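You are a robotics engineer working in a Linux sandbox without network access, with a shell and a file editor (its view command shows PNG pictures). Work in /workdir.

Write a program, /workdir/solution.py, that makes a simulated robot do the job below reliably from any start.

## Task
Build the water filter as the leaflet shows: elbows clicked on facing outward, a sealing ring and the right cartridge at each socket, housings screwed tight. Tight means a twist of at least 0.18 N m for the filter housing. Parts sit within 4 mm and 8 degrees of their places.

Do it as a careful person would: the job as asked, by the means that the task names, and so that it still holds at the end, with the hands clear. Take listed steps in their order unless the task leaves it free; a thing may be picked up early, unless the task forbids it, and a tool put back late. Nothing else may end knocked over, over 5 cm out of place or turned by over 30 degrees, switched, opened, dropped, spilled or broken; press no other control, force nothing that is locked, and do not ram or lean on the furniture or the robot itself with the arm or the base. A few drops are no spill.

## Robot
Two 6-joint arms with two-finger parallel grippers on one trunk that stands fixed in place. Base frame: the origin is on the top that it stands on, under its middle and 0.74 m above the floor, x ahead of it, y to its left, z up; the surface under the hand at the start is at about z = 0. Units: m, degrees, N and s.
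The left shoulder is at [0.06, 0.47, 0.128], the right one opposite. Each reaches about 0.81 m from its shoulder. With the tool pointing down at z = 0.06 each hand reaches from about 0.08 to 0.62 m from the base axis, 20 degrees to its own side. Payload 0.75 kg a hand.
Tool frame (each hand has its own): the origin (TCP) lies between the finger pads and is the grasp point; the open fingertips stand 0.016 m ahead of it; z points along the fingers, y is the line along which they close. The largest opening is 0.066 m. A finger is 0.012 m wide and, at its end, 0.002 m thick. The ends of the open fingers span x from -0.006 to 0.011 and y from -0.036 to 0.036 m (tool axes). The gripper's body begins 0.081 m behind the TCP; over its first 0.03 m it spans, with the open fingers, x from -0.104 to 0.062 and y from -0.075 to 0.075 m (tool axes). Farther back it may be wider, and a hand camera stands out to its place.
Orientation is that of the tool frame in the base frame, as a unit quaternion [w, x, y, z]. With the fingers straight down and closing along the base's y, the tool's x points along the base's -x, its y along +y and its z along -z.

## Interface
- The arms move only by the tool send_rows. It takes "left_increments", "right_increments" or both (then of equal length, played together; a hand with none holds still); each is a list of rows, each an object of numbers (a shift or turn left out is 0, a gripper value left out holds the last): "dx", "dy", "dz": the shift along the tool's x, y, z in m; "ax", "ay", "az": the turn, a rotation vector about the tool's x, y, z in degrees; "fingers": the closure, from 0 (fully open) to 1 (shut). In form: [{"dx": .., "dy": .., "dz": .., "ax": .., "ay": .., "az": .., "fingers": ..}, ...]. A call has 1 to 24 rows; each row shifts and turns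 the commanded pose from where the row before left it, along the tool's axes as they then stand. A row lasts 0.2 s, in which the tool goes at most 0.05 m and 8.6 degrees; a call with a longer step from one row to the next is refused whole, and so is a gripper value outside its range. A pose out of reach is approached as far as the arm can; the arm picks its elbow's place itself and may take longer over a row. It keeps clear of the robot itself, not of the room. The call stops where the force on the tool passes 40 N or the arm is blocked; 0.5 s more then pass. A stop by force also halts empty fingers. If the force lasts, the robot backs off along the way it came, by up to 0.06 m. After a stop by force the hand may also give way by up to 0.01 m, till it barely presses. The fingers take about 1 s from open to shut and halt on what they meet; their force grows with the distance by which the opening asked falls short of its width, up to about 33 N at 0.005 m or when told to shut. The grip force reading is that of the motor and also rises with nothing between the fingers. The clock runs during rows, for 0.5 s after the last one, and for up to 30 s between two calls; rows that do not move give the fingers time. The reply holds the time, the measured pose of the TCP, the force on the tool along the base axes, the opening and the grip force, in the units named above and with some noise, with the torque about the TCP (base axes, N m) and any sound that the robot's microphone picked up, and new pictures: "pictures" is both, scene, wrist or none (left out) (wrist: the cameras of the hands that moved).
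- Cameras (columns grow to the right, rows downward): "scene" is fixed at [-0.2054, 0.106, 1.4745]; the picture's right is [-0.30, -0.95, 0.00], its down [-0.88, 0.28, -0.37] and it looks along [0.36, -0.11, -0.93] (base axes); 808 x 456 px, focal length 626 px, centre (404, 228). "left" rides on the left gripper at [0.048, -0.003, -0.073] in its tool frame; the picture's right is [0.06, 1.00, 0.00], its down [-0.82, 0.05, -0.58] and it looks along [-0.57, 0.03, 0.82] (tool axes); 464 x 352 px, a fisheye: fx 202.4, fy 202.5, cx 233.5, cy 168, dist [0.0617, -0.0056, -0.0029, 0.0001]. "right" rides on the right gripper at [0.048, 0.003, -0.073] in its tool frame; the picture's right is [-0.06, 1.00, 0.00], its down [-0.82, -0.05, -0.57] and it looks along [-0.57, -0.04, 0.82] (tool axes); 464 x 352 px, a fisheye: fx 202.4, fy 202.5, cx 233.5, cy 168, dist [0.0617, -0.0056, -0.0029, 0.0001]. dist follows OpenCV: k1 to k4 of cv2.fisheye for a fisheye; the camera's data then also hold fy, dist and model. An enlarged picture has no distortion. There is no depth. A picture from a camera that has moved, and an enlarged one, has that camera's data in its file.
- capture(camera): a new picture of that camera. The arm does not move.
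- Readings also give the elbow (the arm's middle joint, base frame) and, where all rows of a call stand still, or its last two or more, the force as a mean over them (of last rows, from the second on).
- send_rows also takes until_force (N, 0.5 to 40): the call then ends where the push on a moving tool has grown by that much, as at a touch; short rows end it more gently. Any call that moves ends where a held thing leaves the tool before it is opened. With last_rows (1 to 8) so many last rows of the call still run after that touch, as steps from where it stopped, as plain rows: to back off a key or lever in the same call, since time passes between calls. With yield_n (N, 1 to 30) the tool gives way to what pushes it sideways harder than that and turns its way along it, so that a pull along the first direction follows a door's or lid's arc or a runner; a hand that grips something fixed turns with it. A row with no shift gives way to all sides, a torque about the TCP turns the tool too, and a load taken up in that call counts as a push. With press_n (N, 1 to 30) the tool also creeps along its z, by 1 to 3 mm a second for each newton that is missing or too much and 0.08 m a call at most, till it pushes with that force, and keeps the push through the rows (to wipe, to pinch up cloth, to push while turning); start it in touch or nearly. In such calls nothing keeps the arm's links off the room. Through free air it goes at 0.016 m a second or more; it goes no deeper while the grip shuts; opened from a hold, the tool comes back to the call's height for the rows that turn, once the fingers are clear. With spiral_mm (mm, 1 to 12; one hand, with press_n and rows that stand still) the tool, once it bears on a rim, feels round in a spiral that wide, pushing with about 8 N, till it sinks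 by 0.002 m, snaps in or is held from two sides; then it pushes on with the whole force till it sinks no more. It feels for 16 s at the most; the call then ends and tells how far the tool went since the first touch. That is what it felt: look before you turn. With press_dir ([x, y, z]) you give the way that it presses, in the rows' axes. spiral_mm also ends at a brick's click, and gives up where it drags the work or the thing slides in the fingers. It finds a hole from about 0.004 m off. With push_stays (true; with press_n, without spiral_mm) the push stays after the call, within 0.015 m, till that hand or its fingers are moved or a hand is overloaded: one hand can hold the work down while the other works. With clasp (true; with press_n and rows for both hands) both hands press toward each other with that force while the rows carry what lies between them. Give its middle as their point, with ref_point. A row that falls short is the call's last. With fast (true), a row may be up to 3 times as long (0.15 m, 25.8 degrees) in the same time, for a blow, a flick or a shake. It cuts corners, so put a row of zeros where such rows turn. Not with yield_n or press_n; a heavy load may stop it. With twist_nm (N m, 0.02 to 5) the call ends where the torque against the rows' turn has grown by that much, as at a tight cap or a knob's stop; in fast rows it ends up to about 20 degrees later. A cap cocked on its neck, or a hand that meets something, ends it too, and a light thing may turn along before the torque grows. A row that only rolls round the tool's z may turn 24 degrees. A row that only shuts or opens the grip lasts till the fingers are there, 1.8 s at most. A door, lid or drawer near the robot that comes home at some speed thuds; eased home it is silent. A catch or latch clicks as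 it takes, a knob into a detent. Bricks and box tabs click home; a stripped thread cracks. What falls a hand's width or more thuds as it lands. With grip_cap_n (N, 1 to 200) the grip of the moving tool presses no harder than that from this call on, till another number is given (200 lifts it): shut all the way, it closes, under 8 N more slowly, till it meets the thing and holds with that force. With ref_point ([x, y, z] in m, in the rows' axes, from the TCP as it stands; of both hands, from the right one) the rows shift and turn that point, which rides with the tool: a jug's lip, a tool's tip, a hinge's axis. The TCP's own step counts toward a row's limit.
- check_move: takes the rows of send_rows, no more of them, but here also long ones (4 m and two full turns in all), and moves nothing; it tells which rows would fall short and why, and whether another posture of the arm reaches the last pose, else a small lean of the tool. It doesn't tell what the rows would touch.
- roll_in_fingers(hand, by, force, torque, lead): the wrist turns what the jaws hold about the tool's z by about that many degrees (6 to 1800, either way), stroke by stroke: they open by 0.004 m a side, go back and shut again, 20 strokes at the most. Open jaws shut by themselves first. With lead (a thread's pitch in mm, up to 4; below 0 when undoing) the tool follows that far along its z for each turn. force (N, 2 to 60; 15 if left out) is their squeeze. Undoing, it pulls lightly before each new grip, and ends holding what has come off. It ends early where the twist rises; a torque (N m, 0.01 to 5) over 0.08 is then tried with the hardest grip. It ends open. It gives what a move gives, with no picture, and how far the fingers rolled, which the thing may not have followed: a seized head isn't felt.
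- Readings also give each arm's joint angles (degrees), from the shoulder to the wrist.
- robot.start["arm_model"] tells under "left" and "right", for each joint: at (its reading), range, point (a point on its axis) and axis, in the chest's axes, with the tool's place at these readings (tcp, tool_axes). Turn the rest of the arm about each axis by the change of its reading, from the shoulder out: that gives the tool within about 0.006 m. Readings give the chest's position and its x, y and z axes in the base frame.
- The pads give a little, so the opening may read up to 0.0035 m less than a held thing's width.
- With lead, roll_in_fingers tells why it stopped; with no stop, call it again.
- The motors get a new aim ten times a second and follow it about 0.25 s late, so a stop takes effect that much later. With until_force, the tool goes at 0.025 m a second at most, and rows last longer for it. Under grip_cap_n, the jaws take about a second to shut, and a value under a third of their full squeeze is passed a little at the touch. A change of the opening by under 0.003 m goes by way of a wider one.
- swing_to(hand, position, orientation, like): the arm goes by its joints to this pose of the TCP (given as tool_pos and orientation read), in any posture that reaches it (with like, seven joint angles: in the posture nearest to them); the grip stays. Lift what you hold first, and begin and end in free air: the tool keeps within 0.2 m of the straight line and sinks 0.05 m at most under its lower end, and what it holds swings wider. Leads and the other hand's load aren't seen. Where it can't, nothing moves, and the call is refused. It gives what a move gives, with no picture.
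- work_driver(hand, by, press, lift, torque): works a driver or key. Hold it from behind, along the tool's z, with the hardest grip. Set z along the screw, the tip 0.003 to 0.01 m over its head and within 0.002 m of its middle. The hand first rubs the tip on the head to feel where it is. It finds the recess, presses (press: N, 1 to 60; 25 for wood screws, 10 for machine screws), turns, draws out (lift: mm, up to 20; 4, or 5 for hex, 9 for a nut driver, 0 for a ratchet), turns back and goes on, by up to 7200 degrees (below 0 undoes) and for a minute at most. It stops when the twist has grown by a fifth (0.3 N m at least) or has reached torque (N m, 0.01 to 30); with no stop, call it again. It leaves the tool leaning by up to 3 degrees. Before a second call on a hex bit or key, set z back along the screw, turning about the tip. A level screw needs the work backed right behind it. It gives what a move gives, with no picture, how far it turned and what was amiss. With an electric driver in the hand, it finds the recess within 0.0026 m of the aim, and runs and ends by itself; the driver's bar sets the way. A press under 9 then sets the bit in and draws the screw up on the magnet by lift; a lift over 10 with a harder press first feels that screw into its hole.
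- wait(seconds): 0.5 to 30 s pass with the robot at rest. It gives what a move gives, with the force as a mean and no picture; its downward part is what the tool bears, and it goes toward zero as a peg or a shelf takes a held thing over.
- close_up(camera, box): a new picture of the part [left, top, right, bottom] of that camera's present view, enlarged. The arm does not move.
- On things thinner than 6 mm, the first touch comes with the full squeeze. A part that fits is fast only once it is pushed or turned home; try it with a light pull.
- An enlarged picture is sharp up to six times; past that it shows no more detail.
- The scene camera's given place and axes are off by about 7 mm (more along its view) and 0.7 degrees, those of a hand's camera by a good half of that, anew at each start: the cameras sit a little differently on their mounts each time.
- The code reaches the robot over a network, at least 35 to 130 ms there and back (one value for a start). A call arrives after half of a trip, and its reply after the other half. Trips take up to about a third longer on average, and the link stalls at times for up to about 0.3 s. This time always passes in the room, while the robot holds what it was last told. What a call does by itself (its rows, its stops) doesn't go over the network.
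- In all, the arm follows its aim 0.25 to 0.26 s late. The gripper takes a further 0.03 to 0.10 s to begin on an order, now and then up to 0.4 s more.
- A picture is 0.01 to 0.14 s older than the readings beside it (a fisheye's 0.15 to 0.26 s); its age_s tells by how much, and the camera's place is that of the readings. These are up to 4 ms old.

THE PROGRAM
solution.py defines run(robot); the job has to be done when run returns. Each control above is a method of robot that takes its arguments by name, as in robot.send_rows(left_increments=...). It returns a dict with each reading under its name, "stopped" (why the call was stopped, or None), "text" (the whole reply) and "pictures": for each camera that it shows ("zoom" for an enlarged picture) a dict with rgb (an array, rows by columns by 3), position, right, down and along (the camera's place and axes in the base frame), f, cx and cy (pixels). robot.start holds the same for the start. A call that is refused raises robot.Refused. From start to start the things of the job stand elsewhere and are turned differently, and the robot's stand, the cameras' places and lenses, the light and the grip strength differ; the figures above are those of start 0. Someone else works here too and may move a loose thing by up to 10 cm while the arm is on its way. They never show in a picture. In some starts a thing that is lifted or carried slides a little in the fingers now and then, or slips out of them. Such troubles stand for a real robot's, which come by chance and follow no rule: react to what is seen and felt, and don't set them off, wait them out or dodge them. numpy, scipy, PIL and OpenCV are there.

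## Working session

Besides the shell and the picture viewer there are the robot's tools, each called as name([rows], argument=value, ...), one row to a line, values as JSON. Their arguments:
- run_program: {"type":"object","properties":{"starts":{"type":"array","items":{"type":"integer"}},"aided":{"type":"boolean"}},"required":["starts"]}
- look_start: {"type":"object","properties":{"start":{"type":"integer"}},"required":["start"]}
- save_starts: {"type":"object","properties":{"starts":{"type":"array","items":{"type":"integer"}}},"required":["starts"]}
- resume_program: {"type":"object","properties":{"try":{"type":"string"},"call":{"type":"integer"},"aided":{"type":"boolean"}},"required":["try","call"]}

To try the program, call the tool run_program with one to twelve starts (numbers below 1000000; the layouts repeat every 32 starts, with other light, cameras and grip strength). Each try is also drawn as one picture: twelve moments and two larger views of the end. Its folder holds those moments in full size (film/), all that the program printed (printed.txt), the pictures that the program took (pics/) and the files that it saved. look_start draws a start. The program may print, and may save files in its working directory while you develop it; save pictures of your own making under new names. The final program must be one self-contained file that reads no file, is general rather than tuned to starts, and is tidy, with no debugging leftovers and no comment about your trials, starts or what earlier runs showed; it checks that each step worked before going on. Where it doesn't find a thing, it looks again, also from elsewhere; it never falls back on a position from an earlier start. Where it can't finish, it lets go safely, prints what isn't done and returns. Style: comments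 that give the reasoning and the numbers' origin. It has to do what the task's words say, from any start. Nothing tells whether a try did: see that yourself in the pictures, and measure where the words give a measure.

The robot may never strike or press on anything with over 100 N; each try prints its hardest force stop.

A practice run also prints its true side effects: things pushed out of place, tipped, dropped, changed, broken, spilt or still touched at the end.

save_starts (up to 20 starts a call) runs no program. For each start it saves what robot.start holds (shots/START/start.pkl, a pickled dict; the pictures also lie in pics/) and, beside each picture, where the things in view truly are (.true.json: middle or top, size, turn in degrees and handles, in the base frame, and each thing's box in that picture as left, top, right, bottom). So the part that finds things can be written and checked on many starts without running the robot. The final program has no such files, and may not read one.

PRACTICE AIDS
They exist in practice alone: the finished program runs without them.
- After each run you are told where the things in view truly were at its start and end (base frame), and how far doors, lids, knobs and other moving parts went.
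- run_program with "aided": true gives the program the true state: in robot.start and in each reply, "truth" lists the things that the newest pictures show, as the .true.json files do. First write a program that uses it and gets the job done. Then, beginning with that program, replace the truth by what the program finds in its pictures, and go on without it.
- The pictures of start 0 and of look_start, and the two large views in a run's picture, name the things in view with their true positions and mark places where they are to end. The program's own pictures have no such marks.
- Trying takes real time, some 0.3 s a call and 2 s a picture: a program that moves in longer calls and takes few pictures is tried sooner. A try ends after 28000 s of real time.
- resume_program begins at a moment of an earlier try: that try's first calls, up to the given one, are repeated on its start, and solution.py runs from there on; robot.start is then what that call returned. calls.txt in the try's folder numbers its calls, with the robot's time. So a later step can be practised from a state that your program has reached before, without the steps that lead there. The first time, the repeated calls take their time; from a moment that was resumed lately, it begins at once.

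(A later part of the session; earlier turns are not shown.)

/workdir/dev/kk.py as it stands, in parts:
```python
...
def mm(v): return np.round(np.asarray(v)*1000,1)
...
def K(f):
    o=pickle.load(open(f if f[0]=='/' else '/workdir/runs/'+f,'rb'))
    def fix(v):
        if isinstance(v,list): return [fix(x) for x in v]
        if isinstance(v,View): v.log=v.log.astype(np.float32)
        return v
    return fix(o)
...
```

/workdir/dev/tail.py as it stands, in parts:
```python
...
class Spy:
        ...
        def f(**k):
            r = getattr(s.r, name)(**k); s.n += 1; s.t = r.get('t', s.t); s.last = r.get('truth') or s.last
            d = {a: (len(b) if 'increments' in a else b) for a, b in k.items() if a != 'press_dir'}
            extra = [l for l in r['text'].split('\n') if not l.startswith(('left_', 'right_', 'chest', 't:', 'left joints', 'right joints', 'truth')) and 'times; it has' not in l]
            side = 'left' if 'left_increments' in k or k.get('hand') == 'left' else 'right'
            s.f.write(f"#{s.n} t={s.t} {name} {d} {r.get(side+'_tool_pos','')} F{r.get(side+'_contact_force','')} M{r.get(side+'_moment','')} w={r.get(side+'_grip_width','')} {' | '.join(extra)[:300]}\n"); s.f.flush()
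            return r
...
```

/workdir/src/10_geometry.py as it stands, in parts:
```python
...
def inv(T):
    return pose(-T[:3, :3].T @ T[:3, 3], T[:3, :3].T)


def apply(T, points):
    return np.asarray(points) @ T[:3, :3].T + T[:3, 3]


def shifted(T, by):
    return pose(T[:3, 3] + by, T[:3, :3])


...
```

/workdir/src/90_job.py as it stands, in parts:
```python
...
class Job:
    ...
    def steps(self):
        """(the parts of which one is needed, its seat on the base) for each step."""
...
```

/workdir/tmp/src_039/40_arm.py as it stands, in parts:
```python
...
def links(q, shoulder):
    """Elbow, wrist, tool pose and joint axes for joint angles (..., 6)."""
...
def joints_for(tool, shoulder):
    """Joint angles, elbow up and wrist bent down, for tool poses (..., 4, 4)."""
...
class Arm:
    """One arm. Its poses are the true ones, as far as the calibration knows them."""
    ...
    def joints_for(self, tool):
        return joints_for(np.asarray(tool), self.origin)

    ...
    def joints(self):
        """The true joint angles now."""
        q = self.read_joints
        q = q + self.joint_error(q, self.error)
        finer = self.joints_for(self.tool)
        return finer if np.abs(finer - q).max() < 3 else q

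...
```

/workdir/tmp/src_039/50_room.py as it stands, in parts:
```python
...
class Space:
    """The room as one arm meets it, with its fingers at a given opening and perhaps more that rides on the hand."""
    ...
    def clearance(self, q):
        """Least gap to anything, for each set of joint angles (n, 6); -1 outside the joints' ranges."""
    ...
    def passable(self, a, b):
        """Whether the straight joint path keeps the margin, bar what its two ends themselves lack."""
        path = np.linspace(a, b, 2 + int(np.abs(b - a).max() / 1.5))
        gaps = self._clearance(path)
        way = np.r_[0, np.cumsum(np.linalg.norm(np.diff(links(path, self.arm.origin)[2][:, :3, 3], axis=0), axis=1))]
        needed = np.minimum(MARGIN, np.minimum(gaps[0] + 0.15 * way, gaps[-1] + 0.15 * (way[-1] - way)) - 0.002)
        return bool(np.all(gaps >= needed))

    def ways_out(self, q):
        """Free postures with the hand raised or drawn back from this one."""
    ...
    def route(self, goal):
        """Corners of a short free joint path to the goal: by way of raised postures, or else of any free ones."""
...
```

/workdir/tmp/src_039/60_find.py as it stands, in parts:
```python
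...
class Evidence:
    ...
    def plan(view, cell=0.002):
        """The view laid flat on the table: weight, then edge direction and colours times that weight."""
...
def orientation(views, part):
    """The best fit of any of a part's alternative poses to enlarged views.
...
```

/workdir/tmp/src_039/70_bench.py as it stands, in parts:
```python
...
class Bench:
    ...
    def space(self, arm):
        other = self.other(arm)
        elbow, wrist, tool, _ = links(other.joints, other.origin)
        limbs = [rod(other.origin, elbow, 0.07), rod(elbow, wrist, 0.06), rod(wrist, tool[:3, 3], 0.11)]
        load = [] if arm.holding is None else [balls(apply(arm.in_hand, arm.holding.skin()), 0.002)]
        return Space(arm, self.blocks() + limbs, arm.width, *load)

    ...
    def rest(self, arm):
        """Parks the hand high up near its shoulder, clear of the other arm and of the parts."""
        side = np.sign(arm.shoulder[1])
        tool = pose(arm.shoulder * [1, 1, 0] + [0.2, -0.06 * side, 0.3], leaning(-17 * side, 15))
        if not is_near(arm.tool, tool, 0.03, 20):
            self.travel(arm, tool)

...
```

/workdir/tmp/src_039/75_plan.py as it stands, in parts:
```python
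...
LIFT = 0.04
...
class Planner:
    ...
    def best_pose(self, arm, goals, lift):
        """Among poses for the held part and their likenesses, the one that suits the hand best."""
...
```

View /workdir/tmp/a.png

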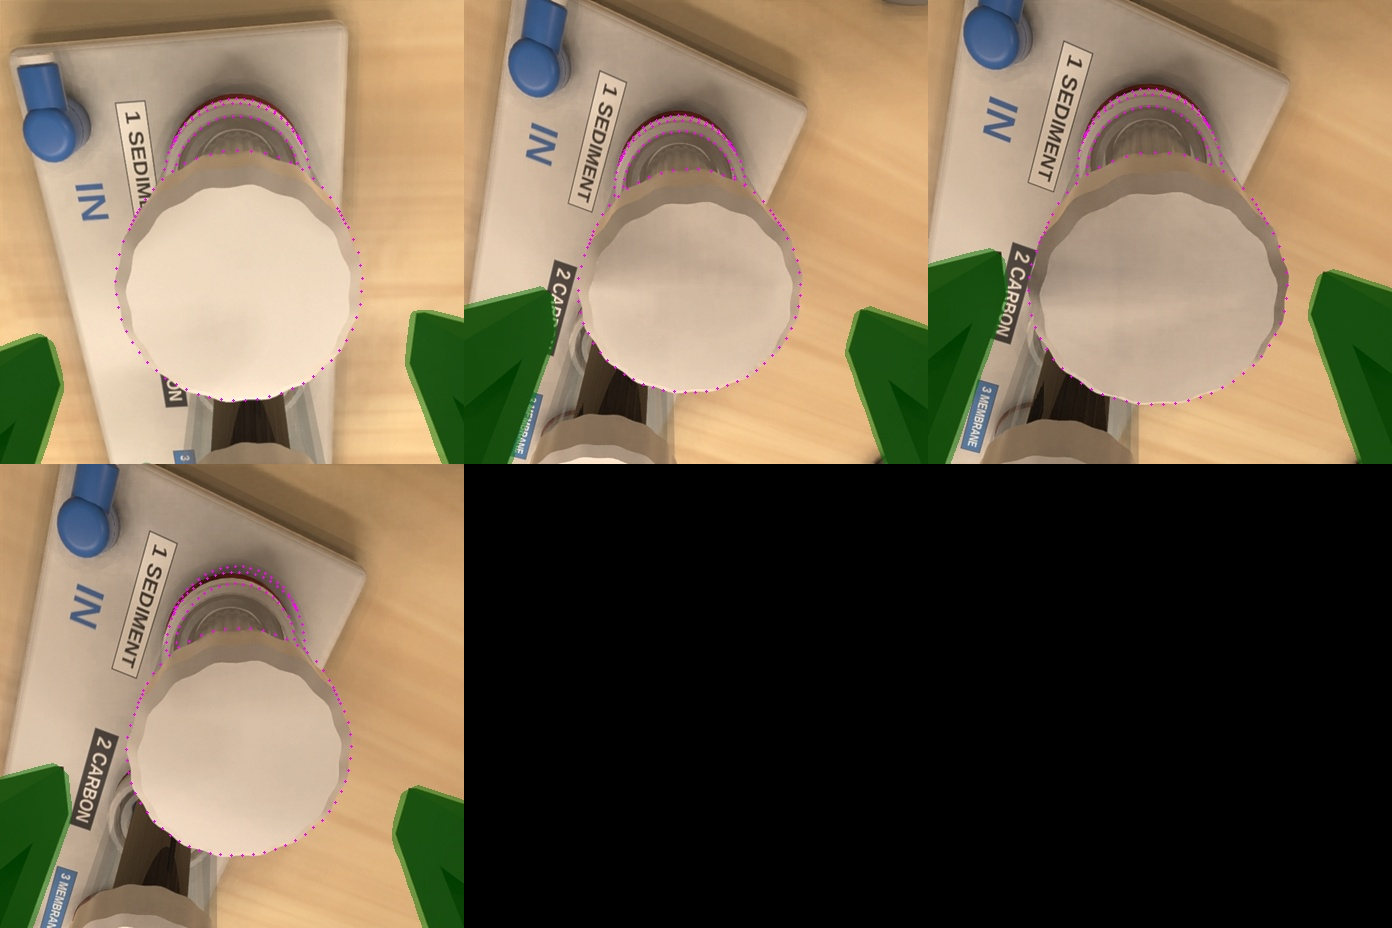

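```bash
cd /workdir; cat src/50_room.py src/70_bench.py
```

```text
# ---------------------------------------------------------------------------
# What is in the way, and paths round it.
# ---------------------------------------------------------------------------

# The table top that the robot is bolted to; walls rise from its far and right edges.
TABLE_X, TABLE_Y = (-0.05, 0.74), (-0.645, 0.55)
# No part is taller than a housing on a board or on its socket.
TALLEST = 0.17
# Kept from all things on the way: the soft arm cuts corners by about half of it.
MARGIN = 0.02


def balls(points, radius):
    return np.c_[points, np.broadcast_to(radius, len(points))]


# The hand behind its fingers as balls (x, y, z, radius) in the tool frame, each with some
# 6 mm to spare: the rail, the fisheye, the bracket opposite it, and the wrist.
HAND_BALLS = np.vstack([
    balls(grid((-0.024, 0.012, 3), (-0.064, 0.064, 8), (-0.09, -0.09, 1)), 0.021),
    balls(grid((0.03, 0.051, 2), (0, 0, 1), (-0.079, -0.079, 1)), 0.02),
    balls(grid((-0.098, -0.098, 1), (-0.014, 0.014, 3), (-0.11, -0.098, 2)), 0.021),
    balls(grid((-0.075, -0.05, 2), (-0.012, 0.012, 2), (-0.118, -0.118, 1)), 0.025),
    balls(grid((-0.005, -0.005, 1), (0, 0, 1), (-0.2, -0.125, 4)), 0.046)])


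def finger_balls(width):
    """The fingers, which have next to nothing to spare at their tips and more farther back."""
    rows = []
    for z, x_low, x_high, inner, outer, radius in (
            (0.0155, 0.0, 0.0075, 0.001, 0.001, 0.001), (0.008, -0.002, 0.009, 0.0015, 0.003, 0.0015),
            (0.0, -0.004, 0.01, 0.0025, 0.006, 0.0025), (-0.01, -0.006, 0.011, 0.004, 0.009, 0.004),
            (-0.022, -0.01, 0.014, 0.006, 0.014, 0.006), (-0.04, -0.02, 0.021, 0.009, 0.022, 0.009),
            (-0.06, -0.016, 0.018, 0.013, 0.02, 0.012)):
        y = width / 2 + np.array([inner, outer])
        rows.append(balls(box(np.linspace(x_low, x_high, 3), np.r_[y, -y], (z,)), radius))
    return np.vstack(rows)


OPEN_FINGERS = finger_balls(OPEN)


class Block:
    """A box, or with one half size less a cylinder about z, centred on its pose."""

    def __init__(self, T, *half):
        self.into, self.centre, self.half = inv(T), T[:3, 3], np.array(half)
        self.reach = np.linalg.norm(half)

    def distance(self, points):
        p = apply(self.into, points)
        if len(self.half) == 2:
            p = np.stack([np.hypot(p[..., 0], p[..., 1]), p[..., 2]], -1)
        beyond = np.abs(p) - self.half
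        return np.linalg.norm(np.maximum(beyond, 0), axis=-1) + np.minimum(beyond.max(-1), 0)


def rod(a, b, radius):
    return Block(pose((a + b) / 2, frame(b - a)), radius, np.linalg.norm(b - a) / 2 + radius / 2)


def blocks_at(T, cylinders):
    return [Block(T @ middle, radius, half) for middle, radius, half in cylinders]


def base_blocks(T):
    blocks = [Block(T @ pose((0, 0, SLAB[2] / 2)), *SLAB / 2)]
    blocks += [Block(T @ pose((*c, SOCKET_TOP / 2)), SOCKET_RADIUS, SOCKET_TOP / 2) for c in SOCKETS]
    return blocks + [Block(T @ pose((*c, STEM_TOP / 2)), STEM_RADIUS, STEM_TOP / 2) for c in STEMS]


def leaflet_block(T):
    lean = frame(LEAFLET_TOP)
    middle = LEAFLET_TOP / 2 + 0.045 * lean[:, 1]
    return Block(T @ pose(middle, lean), LEAFLET_HALF_WIDTH + 0.005, 0.05, np.linalg.norm(LEAFLET_TOP) / 2 + 0.005)


def segment_distance(points, a, b):
    along = b - a
    share = np.clip(((points - a) * along).sum(-1, keepdims=True) / (along * along).sum(-1, keepdims=True), 0, 1)
    return np.linalg.norm(points - a - share * along, axis=-1)


class Space:
    """The room as one arm meets it, with its fingers at a given opening and perhaps more that rides on the hand."""

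    def __init__(self, arm, blocks, width, *more_balls):
        self.arm, self.blocks = arm, blocks
        self.balls = np.vstack([finger_balls(width), HAND_BALLS, *more_balls])

    def clearance(self, q):
        """Least gap to anything, for each set of joint angles (n, 6); -1 outside the joints' ranges."""
        q = np.atleast_2d(q)
        result, valid = np.full(len(q), -1.0), np.flatnonzero(in_range(q))
        for first in range(0, len(valid), 200):
            some = valid[first:first + 200]
            result[some] = self._clearance(q[some])
        return result

    def _clearance(self, q):
        shoulder = self.arm.origin
        elbow, wrist, tool, _ = links(q, shoulder)
        hand = np.einsum("nij,kj->nki", tool[:, :3, :3], self.balls[:, :3]) + tool[:, None, :3, 3]
        limb = elbow[:, None] + np.linspace(0, 1, 7)[:, None] * (wrist - elbow)[:, None]
        points = np.concatenate([hand, limb], 1)
        radii = np.r_[self.balls[:, 3], 0.075, 0.07, 0.05, 0.05, 0.05, 0.05, 0.05]
        walls = np.minimum(TABLE_X[1] - points[..., 0], points[..., 1] - TABLE_Y[0])
        least = (np.minimum(points[..., 2], walls - 0.01) - radii).min(1)
        for block in self.blocks:
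            near = np.linalg.norm(points - block.centre, axis=-1) - radii < block.reach + 0.04
            which, ball = np.nonzero(near)
            np.minimum.at(least, which, block.distance(points[near]) - radii[ball])
        # The hand against its own arm; the balls next to the wrist belong there.
        far = np.linalg.norm(self.balls[:, :3] + HAND * Z, axis=1) > 0.085
        for a, b, radius in ((shoulder, elbow[:, None], 0.04), (elbow[:, None], wrist[:, None], 0.016)):
            least = np.minimum(least, (segment_distance(hand[:, far], a, b) - radius - self.balls[far, 3]).min(1))
        # By check_move, the robot keeps the fingers, taken as wide open, up to 0.136 m from the arm's foot.
        foot = np.einsum("nji,nj->ni", tool[:, :3, :3], shoulder * [1, 1, 0] - tool[:, :3, 3])
        stand = np.linalg.norm(foot[:, None] - OPEN_FINGERS[:, :3], axis=-1) - OPEN_FINGERS[:, 3] - 0.138
        return np.minimum(np.minimum(least, stand.min(1)), 0.04)

    def clearance_at(self, tools):
        return self.clearance(self.arm.joints_for(tools))

    def passable(self, a, b):
        """Whether the straight joint path keeps the margin, bar what its two ends themselves lack."""
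        path = np.linspace(a, b, 2 + int(np.abs(b - a).max() / 1.5))
        gaps = self._clearance(path)
        way = np.r_[0, np.cumsum(np.linalg.norm(np.diff(links(path, self.arm.origin)[2][:, :3, 3], axis=0), axis=1))]
        needed = np.minimum(MARGIN, np.minimum(gaps[0] + 0.15 * way, gaps[-1] + 0.15 * (way[-1] - way)) - 0.002)
        return bool(np.all(gaps >= needed))

    def ways_out(self, q):
        """Free postures with the hand raised or drawn back from this one."""
        tool = links(q, self.arm.origin)[2]
        inward = unit((self.arm.origin - tool[:3, 3]) * [1, 1, 0])
        moves = [up * Z + back * inward for up in (0.03, 0.07, 0.12, 0.18, 0.25) for back in (-0.03, 0, 0.05, 0.12)]
        raised = self.arm.joints_for([shifted(tool, move) for move in moves] + [backed(tool, 0.04), backed(tool, 0.09)])
        # Tipping the whole arm back at the shoulder raises the hand in any posture.
        tipped = [q - [0, a, b, 0, -c, 0] for a, b, c in ((12, 0, 6), (25, 0, 15), (35, -10, 20), (25, 20, 35))]
        options = np.vstack([raised, np.clip(tipped, LOWEST, HIGHEST)])
        return options[(self.clearance(options) > MARGIN) & (np.abs(options - q).max(1) < 100)]

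    def route(self, goal):
        """Corners of a short free joint path to the goal: by way of raised postures, or else of any free ones."""
        ends = np.array([self.arm.joints, goal])
        high = np.array([[share * ends[0, 0] + (1 - share) * ends[1, 0], shoulder, 75, 0, wrist, end[5]]
                         for share in (0, 0.5, 1) for shoulder, wrist in ((-30, 115), (-10, 80)) for end in ends])
        stops = np.vstack([ends, self.ways_out(ends[0]), self.ways_out(ends[1]), high[self.clearance(high) > MARGIN]])
        path = self.way_through(stops)
        if path is None:
            random = np.random.default_rng(0)
            strewn = np.linspace(*ends, 300) + random.normal(size=(300, 6)) * [12, 12, 20, 15, 15, 40]
            strewn = random.permutation(strewn[self.clearance(strewn) > 1.5 * MARGIN])[:70]
            path = self.way_through(np.vstack([stops, strewn]))
        if path is None:
            raise NoWay(f"the {self.arm.side} arm finds no free path")
        return path

    def way_through(self, stops):
        """The shortest free path from the first of these postures to the second, or None."""
        # Joints count by how far they move the hand; each corner costs a little as well.
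        lengths = np.linalg.norm((stops[:, None] - stops) * [1, 1, 0.7, 0.3, 0.4, 0.2], axis=-1) + 3
        if self.arm.holding is None:
            # Things may have been moved since they were seen, so an empty hand would rather cross above them all.
            places = links(stops, self.arm.origin)[2][:, :3, 3]
            low = np.maximum(TALLEST + 0.04 - places[:, 2], 0)
            lengths += 1500 * (low[:, None] + low) * np.linalg.norm((places[:, None] - places)[..., :2], axis=-1)
        checked = set()
        while True:
            path = shortest_path(lengths)
            if path is None:
                return None
            for leg in zip(path, path[1:]):
                if leg not in checked and not self.passable(*stops[list(leg)]):
                    lengths[leg] = np.inf
                    break
                checked.add(leg)
            else:
                return stops[path[1:]]


def shortest_path(lengths):
    """The stops of the shortest way from stop 0 to stop 1, or None."""
    _, before = dijkstra(lengths, indices=0, return_predecessors=True)
    path = [1]
    while before[path[0]] >= 0:
        path.insert(0, int(before[path[0]]))
    return path if path[0] == 0 else None
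# ---------------------------------------------------------------------------
# The workbench: what is known to stand on it, and looking it over.
# ---------------------------------------------------------------------------

# Poses of the right hand (x, y, z, azimuth, lean, roll) from which each spot of its half
# of the table shows from three sides or more. The left hand uses their mirror images.
LOOKOUTS = np.array([(0.27, -0.42, 0.37, 0, 20, 0), (0.3, -0.3, 0.37, 20, 15, 0), (0.2, -0.18, 0.28, 104, -15, 90),
                     (0.32, -0.12, 0.29, 53, 0, 90), (0.38, -0.24, 0.29, 36, 0, 90), (0.38, -0.4, 0.28, 49, -15, -45),
                     (0.38, -0.54, 0.28, 28, -15, -45), (0.26, -0.48, 0.29, -43, -15, -45)])
# How a thing that stands flat on the table may be off its first guess.
FLAT = spread((0.01, 0.01, 0.001), (0.2, 0.2, 3))


class Bench:
    def __init__(self, robot):
        self.link = Link(robot)
        self.arms = [Arm(self.link, side) for side in SIDES]
        self.calibration = Calibration(self.arms)
        self.base, self.boards, self.leaflet = self.calibration.base, self.calibration.boards, None
        self.elbows = [Elbow("blue elbow", "blue"), Elbow("green elbow", "green")]
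        self.rings = [Ring("sealing ring", "red") for _ in SOCKETS]
        self.cartridges = [Cartridge("sediment cartridge", "white"), Cartridge("carbon cartridge", "black"),
                           Cartridge("membrane cartridge", "blue")]
        self.housings = [Housing("filter housing", "white") for _ in SOCKETS]
        self.parts = self.elbows + self.rings + self.cartridges + self.housings
        self.surveyed = False
        self.random = np.random.default_rng(0)

    def other(self, arm):
        return self.arms[1 - self.arms.index(arm)]

    def placed(self, but=()):
        """(part, pose) of the found parts that are in no hand."""
        held = [arm.holding for arm in self.arms]
        return [(part, part.pose if part.seat is None else self.base.pose @ part.seat) for part in self.parts
                if part.pose is not None and part not in held and part not in but]

    # -- What is in the way.

    def robot_blocks(self):
        """The mast between the arms, and the arms' stands."""
        stands = [Block(pose(arm.shoulder * [1, 1, 0]), 0.105, 0.05) for arm in self.arms]
        return [Block(pose((0, 0, 0.4)), 0.06, 0.4)] + stands

    def board_blocks(self):
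        blocks = []
        for T in (board.pose for board in self.boards if board.found):
            blocks.append(Block(T @ pose((0, 0, BOARD[2] / 2)), *BOARD / 2))
            # The ribs run along whichever side of a board has a raised ring.
            ribs = [Block(T @ side @ pose((RIBS_OUT, 0, 0)), *RIBS_HALF, RIB_TOP) for side in headings(0, 360, 90)]
            for ring, at in self.placed():
                if ring in self.rings and ring.middle[2] > (BOARD[2] + RIB_TOP + ring.height) / 2:
                    nearest = min(ribs, key=lambda block: abs(apply(block.into, at[:3, 3])[0]))
                    if nearest.distance(at[:3, 3]) < 0.02 and nearest not in blocks:
                        blocks.append(nearest)
        return blocks

    def blocks(self, but=()):
        """All that stands on the table."""
        blocks = self.robot_blocks()
        # Until it is found, the leaflet may be anywhere at the back of the table.
        blocks.append(Block(pose((0.65, 0, 0)), 0.17, 0.45, LEAFLET_TOP[2] + 0.01) if self.leaflet is None
                      else leaflet_block(self.leaflet))
        if not self.surveyed:
            return blocks + [Block(pose((0.4, 0, 0)), 0.3, 0.7, TALLEST)]
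        blocks += base_blocks(self.base.pose) + self.board_blocks()
        return blocks + [block for part, T in self.placed(but) for block in blocks_at(T, part.cylinders())]

    def screens(self, but=()):
        """All that may hide a thing from a camera."""
        poses = self.placed(but) + [(arm.holding, arm.load) for arm in self.arms
                                    if arm.holding is not None and arm.holding not in but]
        screens = [block for part, T in poses for block in blocks_at(T, part.opaque())]
        if self.base.found and self.base not in but:
            screens += base_blocks(self.base.pose)
        return screens

    def space(self, arm):
        other = self.other(arm)
        elbow, wrist, tool, _ = links(other.joints, other.origin)
        limbs = [rod(other.origin, elbow, 0.07), rod(elbow, wrist, 0.06), rod(wrist, tool[:3, 3], 0.11)]
        load = [] if arm.holding is None else [balls(apply(arm.in_hand, arm.holding.skin()), 0.002)]
        return Space(arm, self.blocks() + limbs, arm.width, *load)

    # -- Getting about.

    def travel(self, arm, tool):
        """Takes the arm to a tool pose through free air."""
        goal = arm.joints_for(tool)
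        if not in_range(goal):
            raise NoWay(f"the {arm.side} arm cannot reach there")
        stopped = arm.follow(self.space(arm).route(goal))
        if not is_near(arm.tool, tool, 0.03, 8):
            raise NoWay(f"the {arm.side} arm fell short by {gap(arm.tool, tool)[0]:.3f} m ({stopped})")

    def visit(self, arm, tool):
        """Travels to a pose that is only one of many that would do; whether it got there."""
        try:
            self.travel(arm, tool)
        except NoWay:
            return False
        return True

    def rest(self, arm):
        """Parks the hand high up near its shoulder, clear of the other arm and of the parts."""
        side = np.sign(arm.shoulder[1])
        tool = pose(arm.shoulder * [1, 1, 0] + [0.2, -0.06 * side, 0.3], leaning(-17 * side, 15))
        if not is_near(arm.tool, tool, 0.03, 20):
            self.travel(arm, tool)

    def viewpoints(self, arm, target, distances, leans, swings, rolls):
        """Free tool poses that show the target in the upper part of the picture, above the fingers."""
        azimuth, poses = heading(target - arm.origin), []
        sight = unit([-0.2, 0, 1])
        for distance, lean, swing, roll in itertools.product(distances, leans, swings, rolls):
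            axes = leaning(azimuth + swing, lean, roll)
            poses.append(pose(target - axes @ (distance * sight + arm.nominal_mount[:3, 3]), axes))
        poses = np.array(poses)
        return poses[self.space(arm).clearance_at(poses) > MARGIN]

    # -- The base, and the calibration that rests on it.

    def base_in_sight(self, arm, tools):
        """For each tool pose, how many times as much of the base's outline would show as a sighting needs."""
        lens, screens, counts = arm.masked(arm.lens.at(arm.camera)), self.screens([self.base, arm.holding]), []
        for tool in tools:
            load = [] if arm.holding is None else blocks_at(tool @ arm.in_hand, arm.holding.opaque())
            view = lens.at(tool @ arm.nominal_mount).behind(screens + load)
            points = apply(self.base.pose, visible_edges(view, base_outline, self.base.pose)[0])
            counts.append(view.shows(view.pixels(points)).sum())
        return np.array(counts) / Calibration.LEAST_POINTS

    def sight(self, arm, view, landmark, shift=0.0, degrees=0.0):
        """A landmark's pose as this view shows it, or None. It may have moved by about so much."""
        before = self.calibration.covariance.copy()
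        landmark.loosen(shift, degrees)
        seen = self.calibration.sight(arm, view.behind(self.screens([landmark])), landmark)
        if seen is None:
            self.calibration.covariance = before
        return seen

    def look_by_landmark(self, arm, point):
        """A view whose pose is taken from the landmark next to the point, so that it agrees with the survey."""
        picture = arm.picture()
        marks = [mark for mark in (self.base, *self.boards) if mark.found]
        for mark in sorted(marks, key=lambda mark: np.linalg.norm(mark.pose[:3, 3] - point))[:2]:
            seen = self.sight(arm, arm.view(picture), mark, 0.001, 0.3)
            if seen is not None:
                return arm.view(picture).at(mark.pose @ inv(seen) @ arm.camera)
        return arm.view(picture)

    def spot_base(self, shots, evidence):
        """Seeks the base afresh in pictures, each with the arm as it stood; whether it was found."""
        before = self.base.pose
        for T in itertools.chain(*evidence.proposals(base_outline, headings(0, 360, 3), 3, 2)):
            self.base.guess(T, 0.02, 5)
            nearest = sorted(shots, key=lambda shot: gap(shot[0].camera, T)[0])[:6]
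            if sum(self.sight(arm, arm.view(picture), self.base) is not None for arm, picture in nearest):
                self.base.found = True
                return True
        self.base.guess(before, 0.002, 1)
        return False

    def find_base(self, arm):
        for target in ((0.27, -0.03, 0), (0.25, 0.1, 0), (0.25, -0.16, 0), (0.4, -0.03, 0), (0.15, -0.03, 0)):
            poses = self.viewpoints(arm, np.array(target), (0.4, 0.35), (10, 20, 30), (0, 20, -20), (0, 30, -30))
            if len(poses) and self.visit(arm, poses[0]):
                picture = arm.picture()
                if self.spot_base([(arm, picture)], Evidence([arm.view(picture)])):
                    return
        raise Trouble("the filter base was not found")

    def calibrate(self, arm):
        """Views the base from postures as unlike each other as may be."""
        for _ in range(3):
            self.calibration.learn_mount(arm, arm.picture())
        for attempt in range(3):
            if attempt or not self.base.found:
                self.find_base(arm)
            poses = self.viewpoints(arm, self.base.pose[:3, 3], (0.29, 0.36), (-15, 0, 15, 30, 45),
                                    (-50, -25, 0, 25, 50), (-90, -45, 0, 45, 90))
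            postures, chosen = arm.joints_for(poses) * [1, 1, 1, 1.5, 1.5, 0.5], []
            for _ in range(7):
                apart = np.linalg.norm(postures[:, None] - postures[chosen or [attempt]], axis=-1).min(1)
                chosen.append(int(apart.argmax()))
            sightings = [self.visit(arm, poses[k]) and self.sight(arm, arm.look(), self.base) is not None
                         for k in sorted(chosen, key=lambda k: postures[k, 5])]
            if sum(sightings) >= 4:
                return
        raise Trouble(f"the {arm.side} hand's camera could not be calibrated")

    # -- Looking the table over.

    def look_round(self, scatter):
        """Pictures from all lookouts, each with the arm as it stood. With scatter, from somewhat elsewhere."""
        shots = []
        for arm in self.arms:
            side = -np.sign(arm.shoulder[1])
            for lookout in LOOKOUTS * [1, side, 1, side, 1, side]:
                tries = lookout + scatter * self.random.normal(size=(20, 6)) * [0.05, 0.05, 0.01, 15, 10, 30]
                poses = np.array([pose(each[:3], leaning(*each[3:])) for each in tries])
                poses = poses[self.space(arm).clearance_at(poses) > MARGIN]
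                if len(poses) and self.visit(arm, poses[0]):
                    shots.append((arm.frozen(), arm.picture()))
            self.rest(arm)
        return shots

    def find_fixtures(self, shots):
        """Finds the base, the boards and the leaflet. The boards carry the calibration out to the table's sides."""
        views = [arm.view(picture) for arm, picture in shots]
        evidence = Evidence(views)
        nearest = sorted(shots, key=lambda shot: gap(shot[0].camera, self.base.pose)[0])[:6]
        self.base.loosen(0.001, 0.3)
        if not sum(self.sight(arm, arm.view(picture), self.base) is not None for arm, picture in nearest):
            self.spot_base(shots, evidence)
        evidence.clear(base_blocks(self.base.pose))
        fits = [fit(showing(views, T[:3, 3], 8) or views, board_outline, T, FLAT, reaches=(5, 3, 2, 2))
                for T, in evidence.proposals(board_outline, headings(0, 90, 2), 4, 1)]
        for board, found in zip(self.boards, sorted(fits, key=lambda each: -each.support)):
            board.guess(found.pose, 0.01, 2)
            near = [shot for shot in shots if gap(shot[0].camera, found.pose)[0] < 0.47]
            sightings = [self.calibration.sight(arm, arm.view(picture), board) is not None for arm, picture in near]
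            board.found = any(sightings) or found.support > 0.55
        evidence.clear(self.board_blocks(), 0.012)
        # The leaflet faces the robot, more or less.
        fits = [fit(showing(views, T[:3, 3], 8) or views, leaflet_outline, T, FLAT, reaches=(8, 5, 3, 2))
                for T, in evidence.proposals(leaflet_outline, headings(-120, -60, 1), 8, 1)]
        found = max(fits, key=lambda each: each.support, default=None)
        if found is not None and found.support > 0.55:
            self.leaflet = found.pose

    def find_parts(self, shots, last_seen):
        """Finds all parts that are not yet fitted, those that are easiest to tell first."""
        for part in self.parts:
            if part.seat is None:
                part.pose = None
        views, base = [arm.view(picture) for arm, picture in shots], self.base.pose
        evidence = Evidence(views)
        evidence.clear(self.robot_blocks() + [Block(pose(arm.shoulder), 0.1, 0.1) for arm in self.arms], 0.015)
        evidence.clear([block for part, T in self.placed() for block in blocks_at(T, part.cylinders())], 0.003)
        evidence.clear([] if self.leaflet is None else [leaflet_block(self.leaflet)], 0)
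        labels = [Block(base @ pose((c[0], LABEL_Y, SLAB[2])), *LABEL_HALF, 0.004) for c in SOCKETS]
        white, black, blue = self.cartridges
        for group, known in ((self.rings, []), (self.elbows[1:], []), ([blue], labels), (self.elbows[:1], []),
                             ([black], base_blocks(base)), (self.housings, []), ([white], [])):
            evidence.clear(known)
            missing = [part for part in group if part.pose is None]
            if missing:
                screens = self.screens()
                poses = sought(evidence, [view.behind(screens) for view in views], missing[0], len(missing),
                               [last_seen[part] for part in missing])
                for part, T in zip(missing, poses):
                    part.pose = T
                    evidence.clear(blocks_at(T, part.cylinders()))

    def survey(self):
        """Looks the whole table over, and again from elsewhere while something is missing."""
        for arm in self.arms:
            self.rest(arm)
        again, self.surveyed, shots = self.surveyed, False, []
        last_seen = {part: part.pose for part in self.parts}
        for scatter in (again, True, True):
            shots += self.look_round(scatter)
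            self.find_fixtures(shots)
            self.find_parts(shots, last_seen)
            if self.leaflet is not None and all(part.pose is not None for part in self.parts):
                break
        self.surveyed = True
```

```bash
cd /workdir; cat src/75_plan.py; cat dev/kk.py dev/load.py; sed -n 1,40p src/30_shapes.py
```

```text
# ---------------------------------------------------------------------------
# Choosing arm and grip, and where to stand a part in between.
# ---------------------------------------------------------------------------

# The hand comes to a part, and leaves it, along the fingers from this far back.
STAND_OFF = 0.055
# A part is lifted this far before it is carried, which takes it off any peg or stem.
LIFT = 0.04
# And it clears what is on the base by this much before it is lowered.
HEADROOM = 0.012
# A grip is ruled out where the hand would come nearer than this to something.
LEAST_GAP = 0.0002
# Coming down off the middle lets one finger into a narrow gap beside the part.
ASIDES = [pose(y * Y) for y in (0, 0.003, -0.003)]


def usable(part, grips):
    """The grips that keep the body of the hand off the part."""
    blocks = blocks_at(np.eye(4), part.cylinders())
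    return np.array([T for T in grips
                     if all((block.distance(apply(T, HAND_BALLS[:, :3])) > HAND_BALLS[:, 3]).all() for block in blocks)])


class Move:
    """Taking a part at rest with a grip, to set it down at stage or, if that is None, to fit it."""

    def __init__(self, cost, arm=None, rest=None, grip_pose=None, lift=LIFT, stage=None):
        self.cost, self.arm, self.rest, self.grip, self.lift, self.stage = cost, arm, rest, grip_pose, lift, stage


class Planner:
    # Taking and putting each have a merit of 2 at best, so that a perfect move costs 1.5.
    MOVE_COST = 5.5

    def __init__(self, bench):
        self.bench = bench
        # Tool poses at which something went wrong.
        self.shunned = []

    def merits(self, arm, part, rests, grips, lift, least_gap, but=()):
        """How well each grip (columns) suits the part at each resting pose (rows); -inf where it won't do.

        The hand must get there and away with open fingers, close them, and be able to rise by lift."""
        tools = (rests[:, None] @ grips).reshape(-1, 4, 4)
        closed = finger_balls(2 * part.radius)
        space = Space(arm, self.bench.blocks([part, *but]), part.opening, closed[closed[:, 2] > -0.005])
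        lean = np.degrees(np.arccos(np.clip(-tools[:, 2, 2], -1, 1)))
        slant = np.degrees(np.arcsin(np.clip(tools[:, 2, 1], -1, 1)))
        # The tool's x points up where the camera is above the hand; below it, it sees more of the work.
        merit = -(lean / 50) ** 2 - (slant / 18) ** 2 - np.clip(tools[:, 2, 0], 0, 1)
        for T in self.shunned:
            alike = (np.abs(tools[:, :3, 1] @ T[:3, 1]) > 0.97) & (tools[:, :3, 2] @ T[:3, 2] > 0.93)
            merit -= 2 * (alike & (np.linalg.norm(tools[:, :3, 3] - T[:3, 3], axis=1) < 0.015))
        alive = np.flatnonzero((lean < 85) & (np.abs(slant) < 38))
        worst, home = np.full(len(tools), np.inf), arm.joints_for(tools)
        for back, up in ((0, 0), (0, lift), (STAND_OFF, 0), (0.02, 0), (0, lift / 2)):
            q = arm.joints_for(pose((0, 0, up)) @ backed(tools[alive], back))
            gaps = np.where(np.abs(q - home[alive]).max(1) < 60, space.clearance(q), -1)
            slack = np.minimum(q - LOWEST, HIGHEST - q).min(1)
            # Gaps are known to about 2 mm, so one that is smaller may be none.
            ease = np.minimum(gaps / 0.012, 1) + np.minimum(gaps / 0.002 - 1, 0) + np.minimum(slack / 15, 1)
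            worst[alive] = np.minimum(worst[alive], ease)
            alive = alive[gaps > least_gap]
        result = np.full(len(tools), -np.inf)
        result[alive] = merit[alive] + worst[alive]
        return result.reshape(len(rests), len(grips))

    def table(self, part, T, grips, lift=LIFT, least_gap=LEAST_GAP, but=()):
        """Merits by arm, by likeness of the pose, and by grip."""
        rests = part.likenesses(T)
        return np.array([self.merits(arm, part, rests, grips, lift, least_gap, but) for arm in self.bench.arms])

    def taking_merits(self, part, grips, lift=LIFT, least_gap=LEAST_GAP, but=()):
        """Such a table for each of the ASIDES, where the part rests now."""
        return np.array([self.table(part, part.grounded(), grips @ aside, lift, least_gap, but) - 0.4 * (k > 0)
                         for k, aside in enumerate(ASIDES)])

    def blocker(self, part):
        """A loose part that had better be moved away before this one is gripped, or None."""
        def ease(part, but=()):
            return self.taking_merits(part, usable(part, part.grips() + part.makeshift_grips()), but=but).max()

        def distance(other):
            return np.linalg.norm(other.middle - part.middle)

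        # A grip with a merit of 0 leans by some 50 degrees or passes within 2 mm of something.
        now = ease(part)
        if now > 0:
            return None
        loose = [other for other, _ in self.bench.placed([part]) if other.seat is None and distance(other) < 0.2]
        near = [other for other in sorted(loose, key=distance)[:4] if ease(other) > now]
        for others in (others for count in (1, 2, 3) for others in itertools.combinations(near, count)):
            if ease(part, others) > now + 2.5 * len(others):
                return others[0]
        return None

    def free_spots(self, part, room, count):
        """Places on the bare table with this much room round them, spread out and near the part's way."""
        bench = self.bench
        places = grid((0.08, 0.62, 19), (-0.55, 0.45, 34), (0.006, 0.006, 1))
        free = np.min([block.distance(places + z * Z) for block in bench.blocks([part]) for z in (0, 0.06)], 0)
        reach = np.min([np.abs(np.linalg.norm(places - arm.shoulder, axis=1) - 0.4) for arm in bench.arms], 0)
        detour = segment_distance(places, part.middle, bench.base.pose[:3, 3])
        merit, spots = np.where(free > room, np.minimum(free - room, 0.07) - 0.3 * reach - 0.1 * detour, -np.inf), []
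        while len(spots) < count and merit.max() > -np.inf:
            spots.append(places[merit.argmax()] * [1, 1, 0])
            merit[np.linalg.norm(places - spots[-1], axis=1) < 0.09] = -np.inf
        return spots

    def stages(self, part, lying):
        """Poses in which the part may be set down on the table."""
        if lying:
            attitudes = [rz(yaw) @ tipped for yaw in range(0, 360, 45) for tipped in part.lying]
            spots = self.free_spots(part, part.height / 2 + 0.035, 3)
        else:
            attitudes = [rz(yaw) for yaw in (range(0, 360, 45) if len(part.spins) == 1 else [0])]
            spots = self.free_spots(part, part.radius + 0.03, 8 if len(attitudes) == 1 else 4)
        return [shifted(part.resting(axes), spot) for spot in spots for axes in attitudes]

    def fitting_merits(self, part, seat, grips):
        """The merits by arm and grip at the seat. A tall part's foot only shows if the camera is well off its axis."""
        cameras = grips @ self.bench.arms[0].nominal_mount[:, 3]
        blind = 3 * ramp(-np.hypot(cameras[:, 0], cameras[:, 1]), -0.045, -0.025) * (part.height > 0.05)
        goal = shifted(self.bench.base.pose @ seat, part.drop * Z)
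        return self.table(part, goal, grips, part.clears + HEADROOM).max(1) - blind

    def plan(self, part, seat, direct_only=False):
        """The first move of the cheapest way to the seat or, if that is None, to some free spot.

        Poorer grips are tried if there is no such way, and at last those that may brush something."""
        move = self.plan_with(usable(part, part.grips()), part, seat, LEAST_GAP, direct_only)
        for least_gap in (LEAST_GAP, -0.003):
            if move.arm is None and not direct_only:
                move = self.plan_with(usable(part, part.grips() + part.makeshift_grips()), part, seat, least_gap, False)
        return move

    def plan_with(self, grips, part, seat, least_gap, direct_only):
        is_over_socket = any(np.linalg.norm((part.middle - apply(self.bench.base.pose, (*socket, 0)))[:2]) < 0.03
                             for socket in SOCKETS)
        lift = max(LIFT, (part.clears + HEADROOM) * is_over_socket)
        taking = self.taking_merits(part, grips, lift, least_gap)
        if taking.max() == -np.inf:
            return Move(np.inf)
        # Stop 0 is where it rests, stop 1 its seat, and the others are places to stand it in between.
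        stages, tables = [None, None], [taking.max((0, 2))]
        tables.append(np.zeros_like(tables[0]) if seat is None else self.fitting_merits(part, seat, grips))
        # More ways of setting it down are tried only while the best way so far is a poor one.
        for lying, good_enough in ((None, 3.7), (False, 8), (True, 0)):
            if lying is not None:
                more = self.stages(part, lying)
                stages += more
                tables += [self.table(part, shifted(T, part.drop * Z), grips).max(1) for T in more]
            flat = np.array(tables).reshape(len(tables), -1)
            costs = self.MOVE_COST - np.array([(row + flat).max(1) for row in flat])
            if seat is None:
                costs[0, 1] = np.inf
            path = shortest_path(costs)
            cost = np.inf if path is None else costs[path[:-1], path[1:]].sum()
            if direct_only or cost < good_enough:
                break
        if path is None:
            return Move(cost)
        k, g = np.unravel_index((tables[0] + tables[path[1]]).argmax(), tables[0].shape)
        aside, likeness = np.unravel_index(taking[:, k, :, g].argmax(), taking[:, k, :, g].shape)
        rest = part.likenesses(part.grounded())[likeness]
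        return Move(cost, self.bench.arms[k], rest, grips[g] @ ASIDES[aside], lift, stages[path[1]])

    def best_pose(self, arm, goals, lift):
        """Among poses for the held part and their likenesses, the one that suits the hand best."""
        part, poses = arm.holding, np.vstack([arm.holding.likenesses(T) for T in goals])
        # The grip is never quite the one that was planned, which the hand's model has some room for.
        # Where the fingertips stand out below the part, it may also be let go from a little higher.
        for drop in part.drop + np.array([0, 0.005, 0.01]):
            merits = self.merits(arm, part, pose(drop * Z) @ poses, inv(arm.in_hand)[None], lift, -0.004)[:, 0]
            if merits.max() > -np.inf:
                return poses[merits.argmax()]
        raise Trouble(f"the {part.name} sits badly in the hand")
from load import *
import types,load
np.set_printoptions(suppress=True,linewidth=200)
m=types.ModuleType('sol'); m.__dict__.update(load.__dict__); sys.modules['sol']=m
def mm(v): return np.round(np.asarray(v)*1000,1)
def dd(A,B):
    d=difference(A,B); R=A[:3,:3]; return f"{mm(R@d[:3])}mm {np.round(np.degrees(R@d[3:]),1)}deg"
def K(f):
    o=pickle.load(open(f if f[0]=='/' else '/workdir/runs/'+f,'rb'))
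    def fix(v):
        if isinstance(v,list): return [fix(x) for x in v]
        if isinstance(v,View): v.log=v.log.astype(np.float32)
        return v
    return fix(o)
def marks(view,shape,T,S=2,reach=2):
    im=np.clip(np.exp(view.log)-12,0,255).astype(np.uint8); im[~view.free]=im[~view.free]//2+np.array([0,60,0],np.uint8); im=cv2.resize(im,None,fx=S,fy=S,interpolation=cv2.INTER_CUBIC)
    e=visible_edges(view,shape,T); px,n,k,_=projected(view,e,T); seen=view.shows(px+np.array([-2,0,2])[:,None,None]*n).all(0)
    sl,off,found=edge_offsets(view,e,T,reach); ok=found&(np.abs(off)<np.maximum(1.2,.0004*np.linalg.norm(sl[:,:3],axis=1)))
    for u,g,f in zip(px[seen],ok,found): cv2.circle(im,tuple(np.rint((u+.5)*S-.5).astype(int).tolist()),1,(0,255,255) if g else (255,0,0) if f else (255,0,255),-1)
    return im
def show(ims,cols=3,scale=1): montage(ims,cols,'/workdir/tmp/a.png',scale)
def pics_at(run,arm,kind='zoom'):
    out=[]; cam=(arm.read_pose@arm.nominal_mount)[:3,3]
    for f in sorted(glob.glob(f'/workdir/runs/{run}/pics/*_{kind}.json')):
        d=json.load(open(f))
        if np.linalg.norm(np.array(d['position'])-cam)<.0025: d['rgb']=cv2.imread(f[:-4]+'png')[:,:,::-1]; out.append(d)
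    return out
import glob,sys,pickle,json,os
sys.path[:0]=['/workdir/tmp','/workdir/dev']
for f in sorted(glob.glob('/workdir/src/*.py')): exec(compile(open(f).read(),f,'exec'))
from mont import montage
def draw(view,shape,T,im=None,col=(255,0,255),S=2):
    if im is None:
        im=view.rgb.copy(); im[~view.free]=im[~view.free]//2+np.array([0,60,0],np.uint8); im=cv2.resize(im,None,fx=S,fy=S,interpolation=cv2.INTER_CUBIC)
    px,n,k,_=projected(view,visible_edges(view,shape,T),T)
    for u in px:
        if np.abs(u).max()<5000: cv2.circle(im,tuple(np.rint((u+.5)*S-.5).astype(int)),1 if S>1 else 0,col,-1)
    return im
# ---------------------------------------------------------------------------
# Shapes. Sizes were measured in enlarged pictures of the parts and the hand.
# A part's own frame has its origin in the middle of its foot, and z up.
# ---------------------------------------------------------------------------

# The base: x runs from IN to OUT, and the labels lie on the -y side.
SLAB = np.array([0.27, 0.13, 0.030])
SOCKETS = [np.array([x, 0.02]) for x in (-0.0855, 0.0, 0.0855)]
SOCKET_TOP, SOCKET_RADIUS, SOCKET_BORE, SPIGOT_TOP = 0.0485, 0.023, 0.0178, 0.054
STEMS = [np.array([x, -0.0455]) for x in (-0.1075, 0.1075)]
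STEM_TOP, STEM_RADIUS = 0.044, 0.0042
LABEL_Y, LABEL_HALF = -0.02, (0.028, 0.006)

BOARD = np.array([0.25, 0.25, 0.012])
# On one board two ribs carry the rings: their top, how far off the middle they run, and their half extent.
RIB_TOP, RIBS_OUT, RIBS_HALF = 0.020, 0.07, (0.017, 0.119)

# The leaflet leans back from its lower edge, which is its frame's x axis.
LEAFLET_HALF_WIDTH, LEAFLET_TOP = 0.21, np.array([0.0, 0.146, 0.265])

OPEN = 0.066
# The middle of the fingers' gripping faces lies this far along the tool's x, their tips along its z.
PAD_X, TIP = 0.003, 0.0165


def rounded_slab(size, r=0.002):
    x, y, z = size / [2, 2, 1]
    cuts = ((0, r, r), (r, 0, r), (r, r, 0), (0.3 * r, r, 0.3 * r), (r, 0.3 * r, 0.3 * r))
    return np.vstack([box((a - x, x - a), (b - y, y - b), (c, z - c)) for a, b, c in cuts])


BOARD_SOLID = rounded_slab(BOARD)
# The base's sides mirror the wood, so it is its top face that stands out, up to the middle of its rounded edges.
SLAB_FACE = box((-0.1332, 0.1332), (-0.064, 0.064), (0.028,))
SOCKET_SOLIDS = [lathe((SOCKET_RADIUS, SLAB[2]), (SOCKET_RADIUS, SOCKET_TOP), centre=c, n=16) for c in SOCKETS]


def base_outline(eye):
    edges = Edges(eye)
    edges.silhouette(SLAB_FACE, PALE_ON_WOOD, 0.006, SOCKET_SOLIDS)
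```

```bash
cd /workdir/dev; cat > np1.py <<'EOF'
from kk import *
job=K('040_start35/ck_196.pkl'); b=job.bench; h=job.hands; part=b.elbows[1]
views,p=K('040_start35/k0206_inspect.pkl'); f=orientation(views,p); part.pose=shifted(f.pose,p.middle-apply(f.pose,p.centroid))
seat=job.steps()[1][1]; mv=h.planner.plan(part,seat); print(mv.arm.side,mv.cost,mm(mv.stage[:3,3]))
arm=mv.arm; tool=shifted(mv.rest@mv.grip,LIFT*Z); q0=arm.joints_for(tool)
Arm.joints=property(lambda s,o=Arm.joints.fget: q0 if s is arm else o(s)); Arm.width=property(lambda s:0.0322)
arm.holding,arm.in_hand=part,inv(mv.grip); goal=h.planner.best_pose(arm,[mv.stage],LIFT); aim=shifted(goal@mv.grip,LIFT*Z); q1=arm.joints_for(aim)
sp=b.space(arm); print(q0.round(),q1.round(),sp.clearance([q0,q1]),len(sp.ways_out(q0)),len(sp.ways_out(q1)))
print([sp.passable(q0,w) for w in sp.ways_out(q0)]); print([sp.passable(w,q1) for w in sp.ways_out(q1)])
import time; t=time.time()
try: print(sp.route(q1).round())
except NoWay as e: print(e)
print(time.time()-t)
el,wr,to,_=links(q1,arm.origin); print(mm(el),mm(wr),mm(to[:3,3]))
for k,bl in enumerate(sp.blocks):
    s=Space(arm,[bl],.0322); c=s.clearance(shifted_q:=np.array([q1,arm.joints_for(shifted(aim,.07*Z))]))
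    if c.min()<.03: print(k,mm(bl.centre),bl.half,mm(c))
pickle.dump((q0,q1),open('/workdir/tmp/np1.pkl','wb'))
EOF
python3 np1.py
```

```text
right 9.839890597593035 [100.5 131.2   9.3]
[ 26. -29. 152. -12.  35.  20.] [ 78.  47.  51.  20.  75. -60.] [0.00779112 0.02147472] 8 4
[False, False, False, False, False, False, True, True]
[True, True, True, True]
the right arm finds no free path
3.4604666233062744
[ 112.7 -217.5  293. ] [172.8  73.3 249.7] [112.9 110.   62.5]
0 [  0.   0. 400.] [0.06 0.4 ] [21.5 21.5]
```

```bash
cd /workdir/dev; cat >> np1.py <<'EOF'
ends=np.array([q0,q1])
high = np.array([[share * ends[0, 0] + (1 - share) * ends[1, 0], shoulder, 75, 0, wrist, end[5]] for share in (0, 0.5, 1) for shoulder, wrist in ((-30, 115), (-10, 80)) for end in ends])
print(mm(sp.clearance(high)))
st=np.vstack([ends,sp.ways_out(q0),sp.ways_out(q1),high]); print(st.round())
for a in st: print(''.join('x' if sp.passable(a,c) else '.' for c in st), mm(sp.clearance(a)), mm(links(a,arm.origin)[2][:3,3]))
EOF
python3 np1.py | tail -54
```

```text
0 [  0.   0. 400.] [0.06 0.4 ] [21.5 21.5]
[-7.9 -7.9 40.  17.9 10.4 10.4 40.  40.  40.  39.9 40.  40. ]
[[ 26. -29. 152. -12.  35.  20.]
 [ 78.  47.  51.  20.  75. -60.]
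 [ 26. -32. 130.  -7.  60.  14.]
 [ 26. -39. 134.  -7.  63.  14.]
 [ 26. -33. 119.  -7.  72.  12.]
 [ 26. -38. 122.  -7.  74.  13.]
 [ 26. -30. 103.  -6.  84.  11.]
 [ 26. -35. 107.  -7.  87.  11.]
 [ 28. -37. 149. -10.  46.  19.]
 [ 26. -41. 152. -12.  41.  20.]
 [ 78.  46.  47.  20.  80. -58.]
 [ 78.  46.  40.  19.  87. -56.]
 [ 77.  44.  49.  20.  81. -59.]
 [ 75.  43.  43.  20.  88. -58.]
 [ 78. -30.  75.   0. 115.  20.]
 [ 78. -30.  75.   0. 115. -60.]
 [ 78. -10.  75.   0.  80.  20.]
 [ 78. -10.  75.   0.  80. -60.]
 [ 52. -30.  75.   0. 115.  20.]
 [ 52. -30.  75.   0. 115. -60.]
 [ 52. -10.  75.   0.  80.  20.]
 [ 52. -10.  75.   0.  80. -60.]
 [ 26. -30.  75.   0. 115.  20.]
 [ 26. -30.  75.   0. 115. -60.]
 [ 26. -10.  75.   0.  80.  20.]
 [ 26. -10.  75.   0.  80. -60.]]
x.......xx................ [7.8] [ 279.8 -388.2   73.8]
.xxxxxxx..xxxx....xxxxxxxx [21.5] [112.9 110.   62.5]
.xxxxxxx..xxxx..xx..xxxxxx [32.3] [ 307.8 -377.5  193.8]
.xxxxxxx..xxxx..xx..xxxxxx [25.6] [ 279.8 -388.2  193.8]
.xxxxxxx..xxxx..xx..xxxxxx [40.] [ 307.8 -377.5  253.8]
.xxxxxxx..xxxx..xx..xxxxxx [26.] [ 279.8 -388.2  253.8]
.xxxxxxx..xxxx..xxxxxxxxxx [40.] [ 307.8 -377.5  323.8]
.xxxxxxx..xxxx..xx..xxxxxx [32.3] [ 279.8 -388.2  323.8]
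x.......xx................ [23.5] [ 264.3 -390.8  110.6]
x.......xx................ [21.3] [ 271.5 -396.1  113.3]
.xxxxxxx..xxxx....xxxxxxxx [21.5] [112.9 110.   92.5]
.xxxxxxx..xxxx....xxxxxxxx [21.5] [112.9 110.  132.5]
.xxxxxxx..xxxx....xxxxxxxx [26.9] [124.9 102.7  99.9]
.xxxxxxx..xxxx....xxxxxxxx [35.8] [139.9  93.5 146.7]
..............xxxxxxxxxxxx [-7.9] [  97.1 -293.2  445.6]
..............xxxxxxxxxxxx [-7.9] [  97.1 -293.2  445.6]
..xxxxxx......xxxxxxxxxxxx [40.] [139.8 -86.5 400.4]
..xxxxxx......xxxxxxxxxxxx [17.9] [139.8 -86.5 400.4]
.x....x...xxxxxxxxxxxxxxxx [10.4] [ 171.5 -327.4  445.6]
.x....x...xxxxxxxxxxxxxxxx [10.4] [ 171.5 -327.4  445.6]
.xxxxxxx..xxxxxxxxxxxxxxxx [40.] [ 300.4 -160.2  400.4]
.xxxxxxx..xxxxxxxxxxxxxxxx [40.] [ 300.4 -160.2  400.4]
.xxxxxxx..xxxxxxxxxxxxxxxx [40.] [ 223.5 -390.7  445.6]
.xxxxxxx..xxxxxxxxxxxxxxxx [39.9] [ 223.5 -390.7  445.6]
.xxxxxxx..xxxxxxxxxxxxxxxx [40.] [ 412.6 -296.7  400.4]
.xxxxxxx..xxxxxxxxxxxxxxxx [40.] [ 412.6 -296.7  400.4]
```

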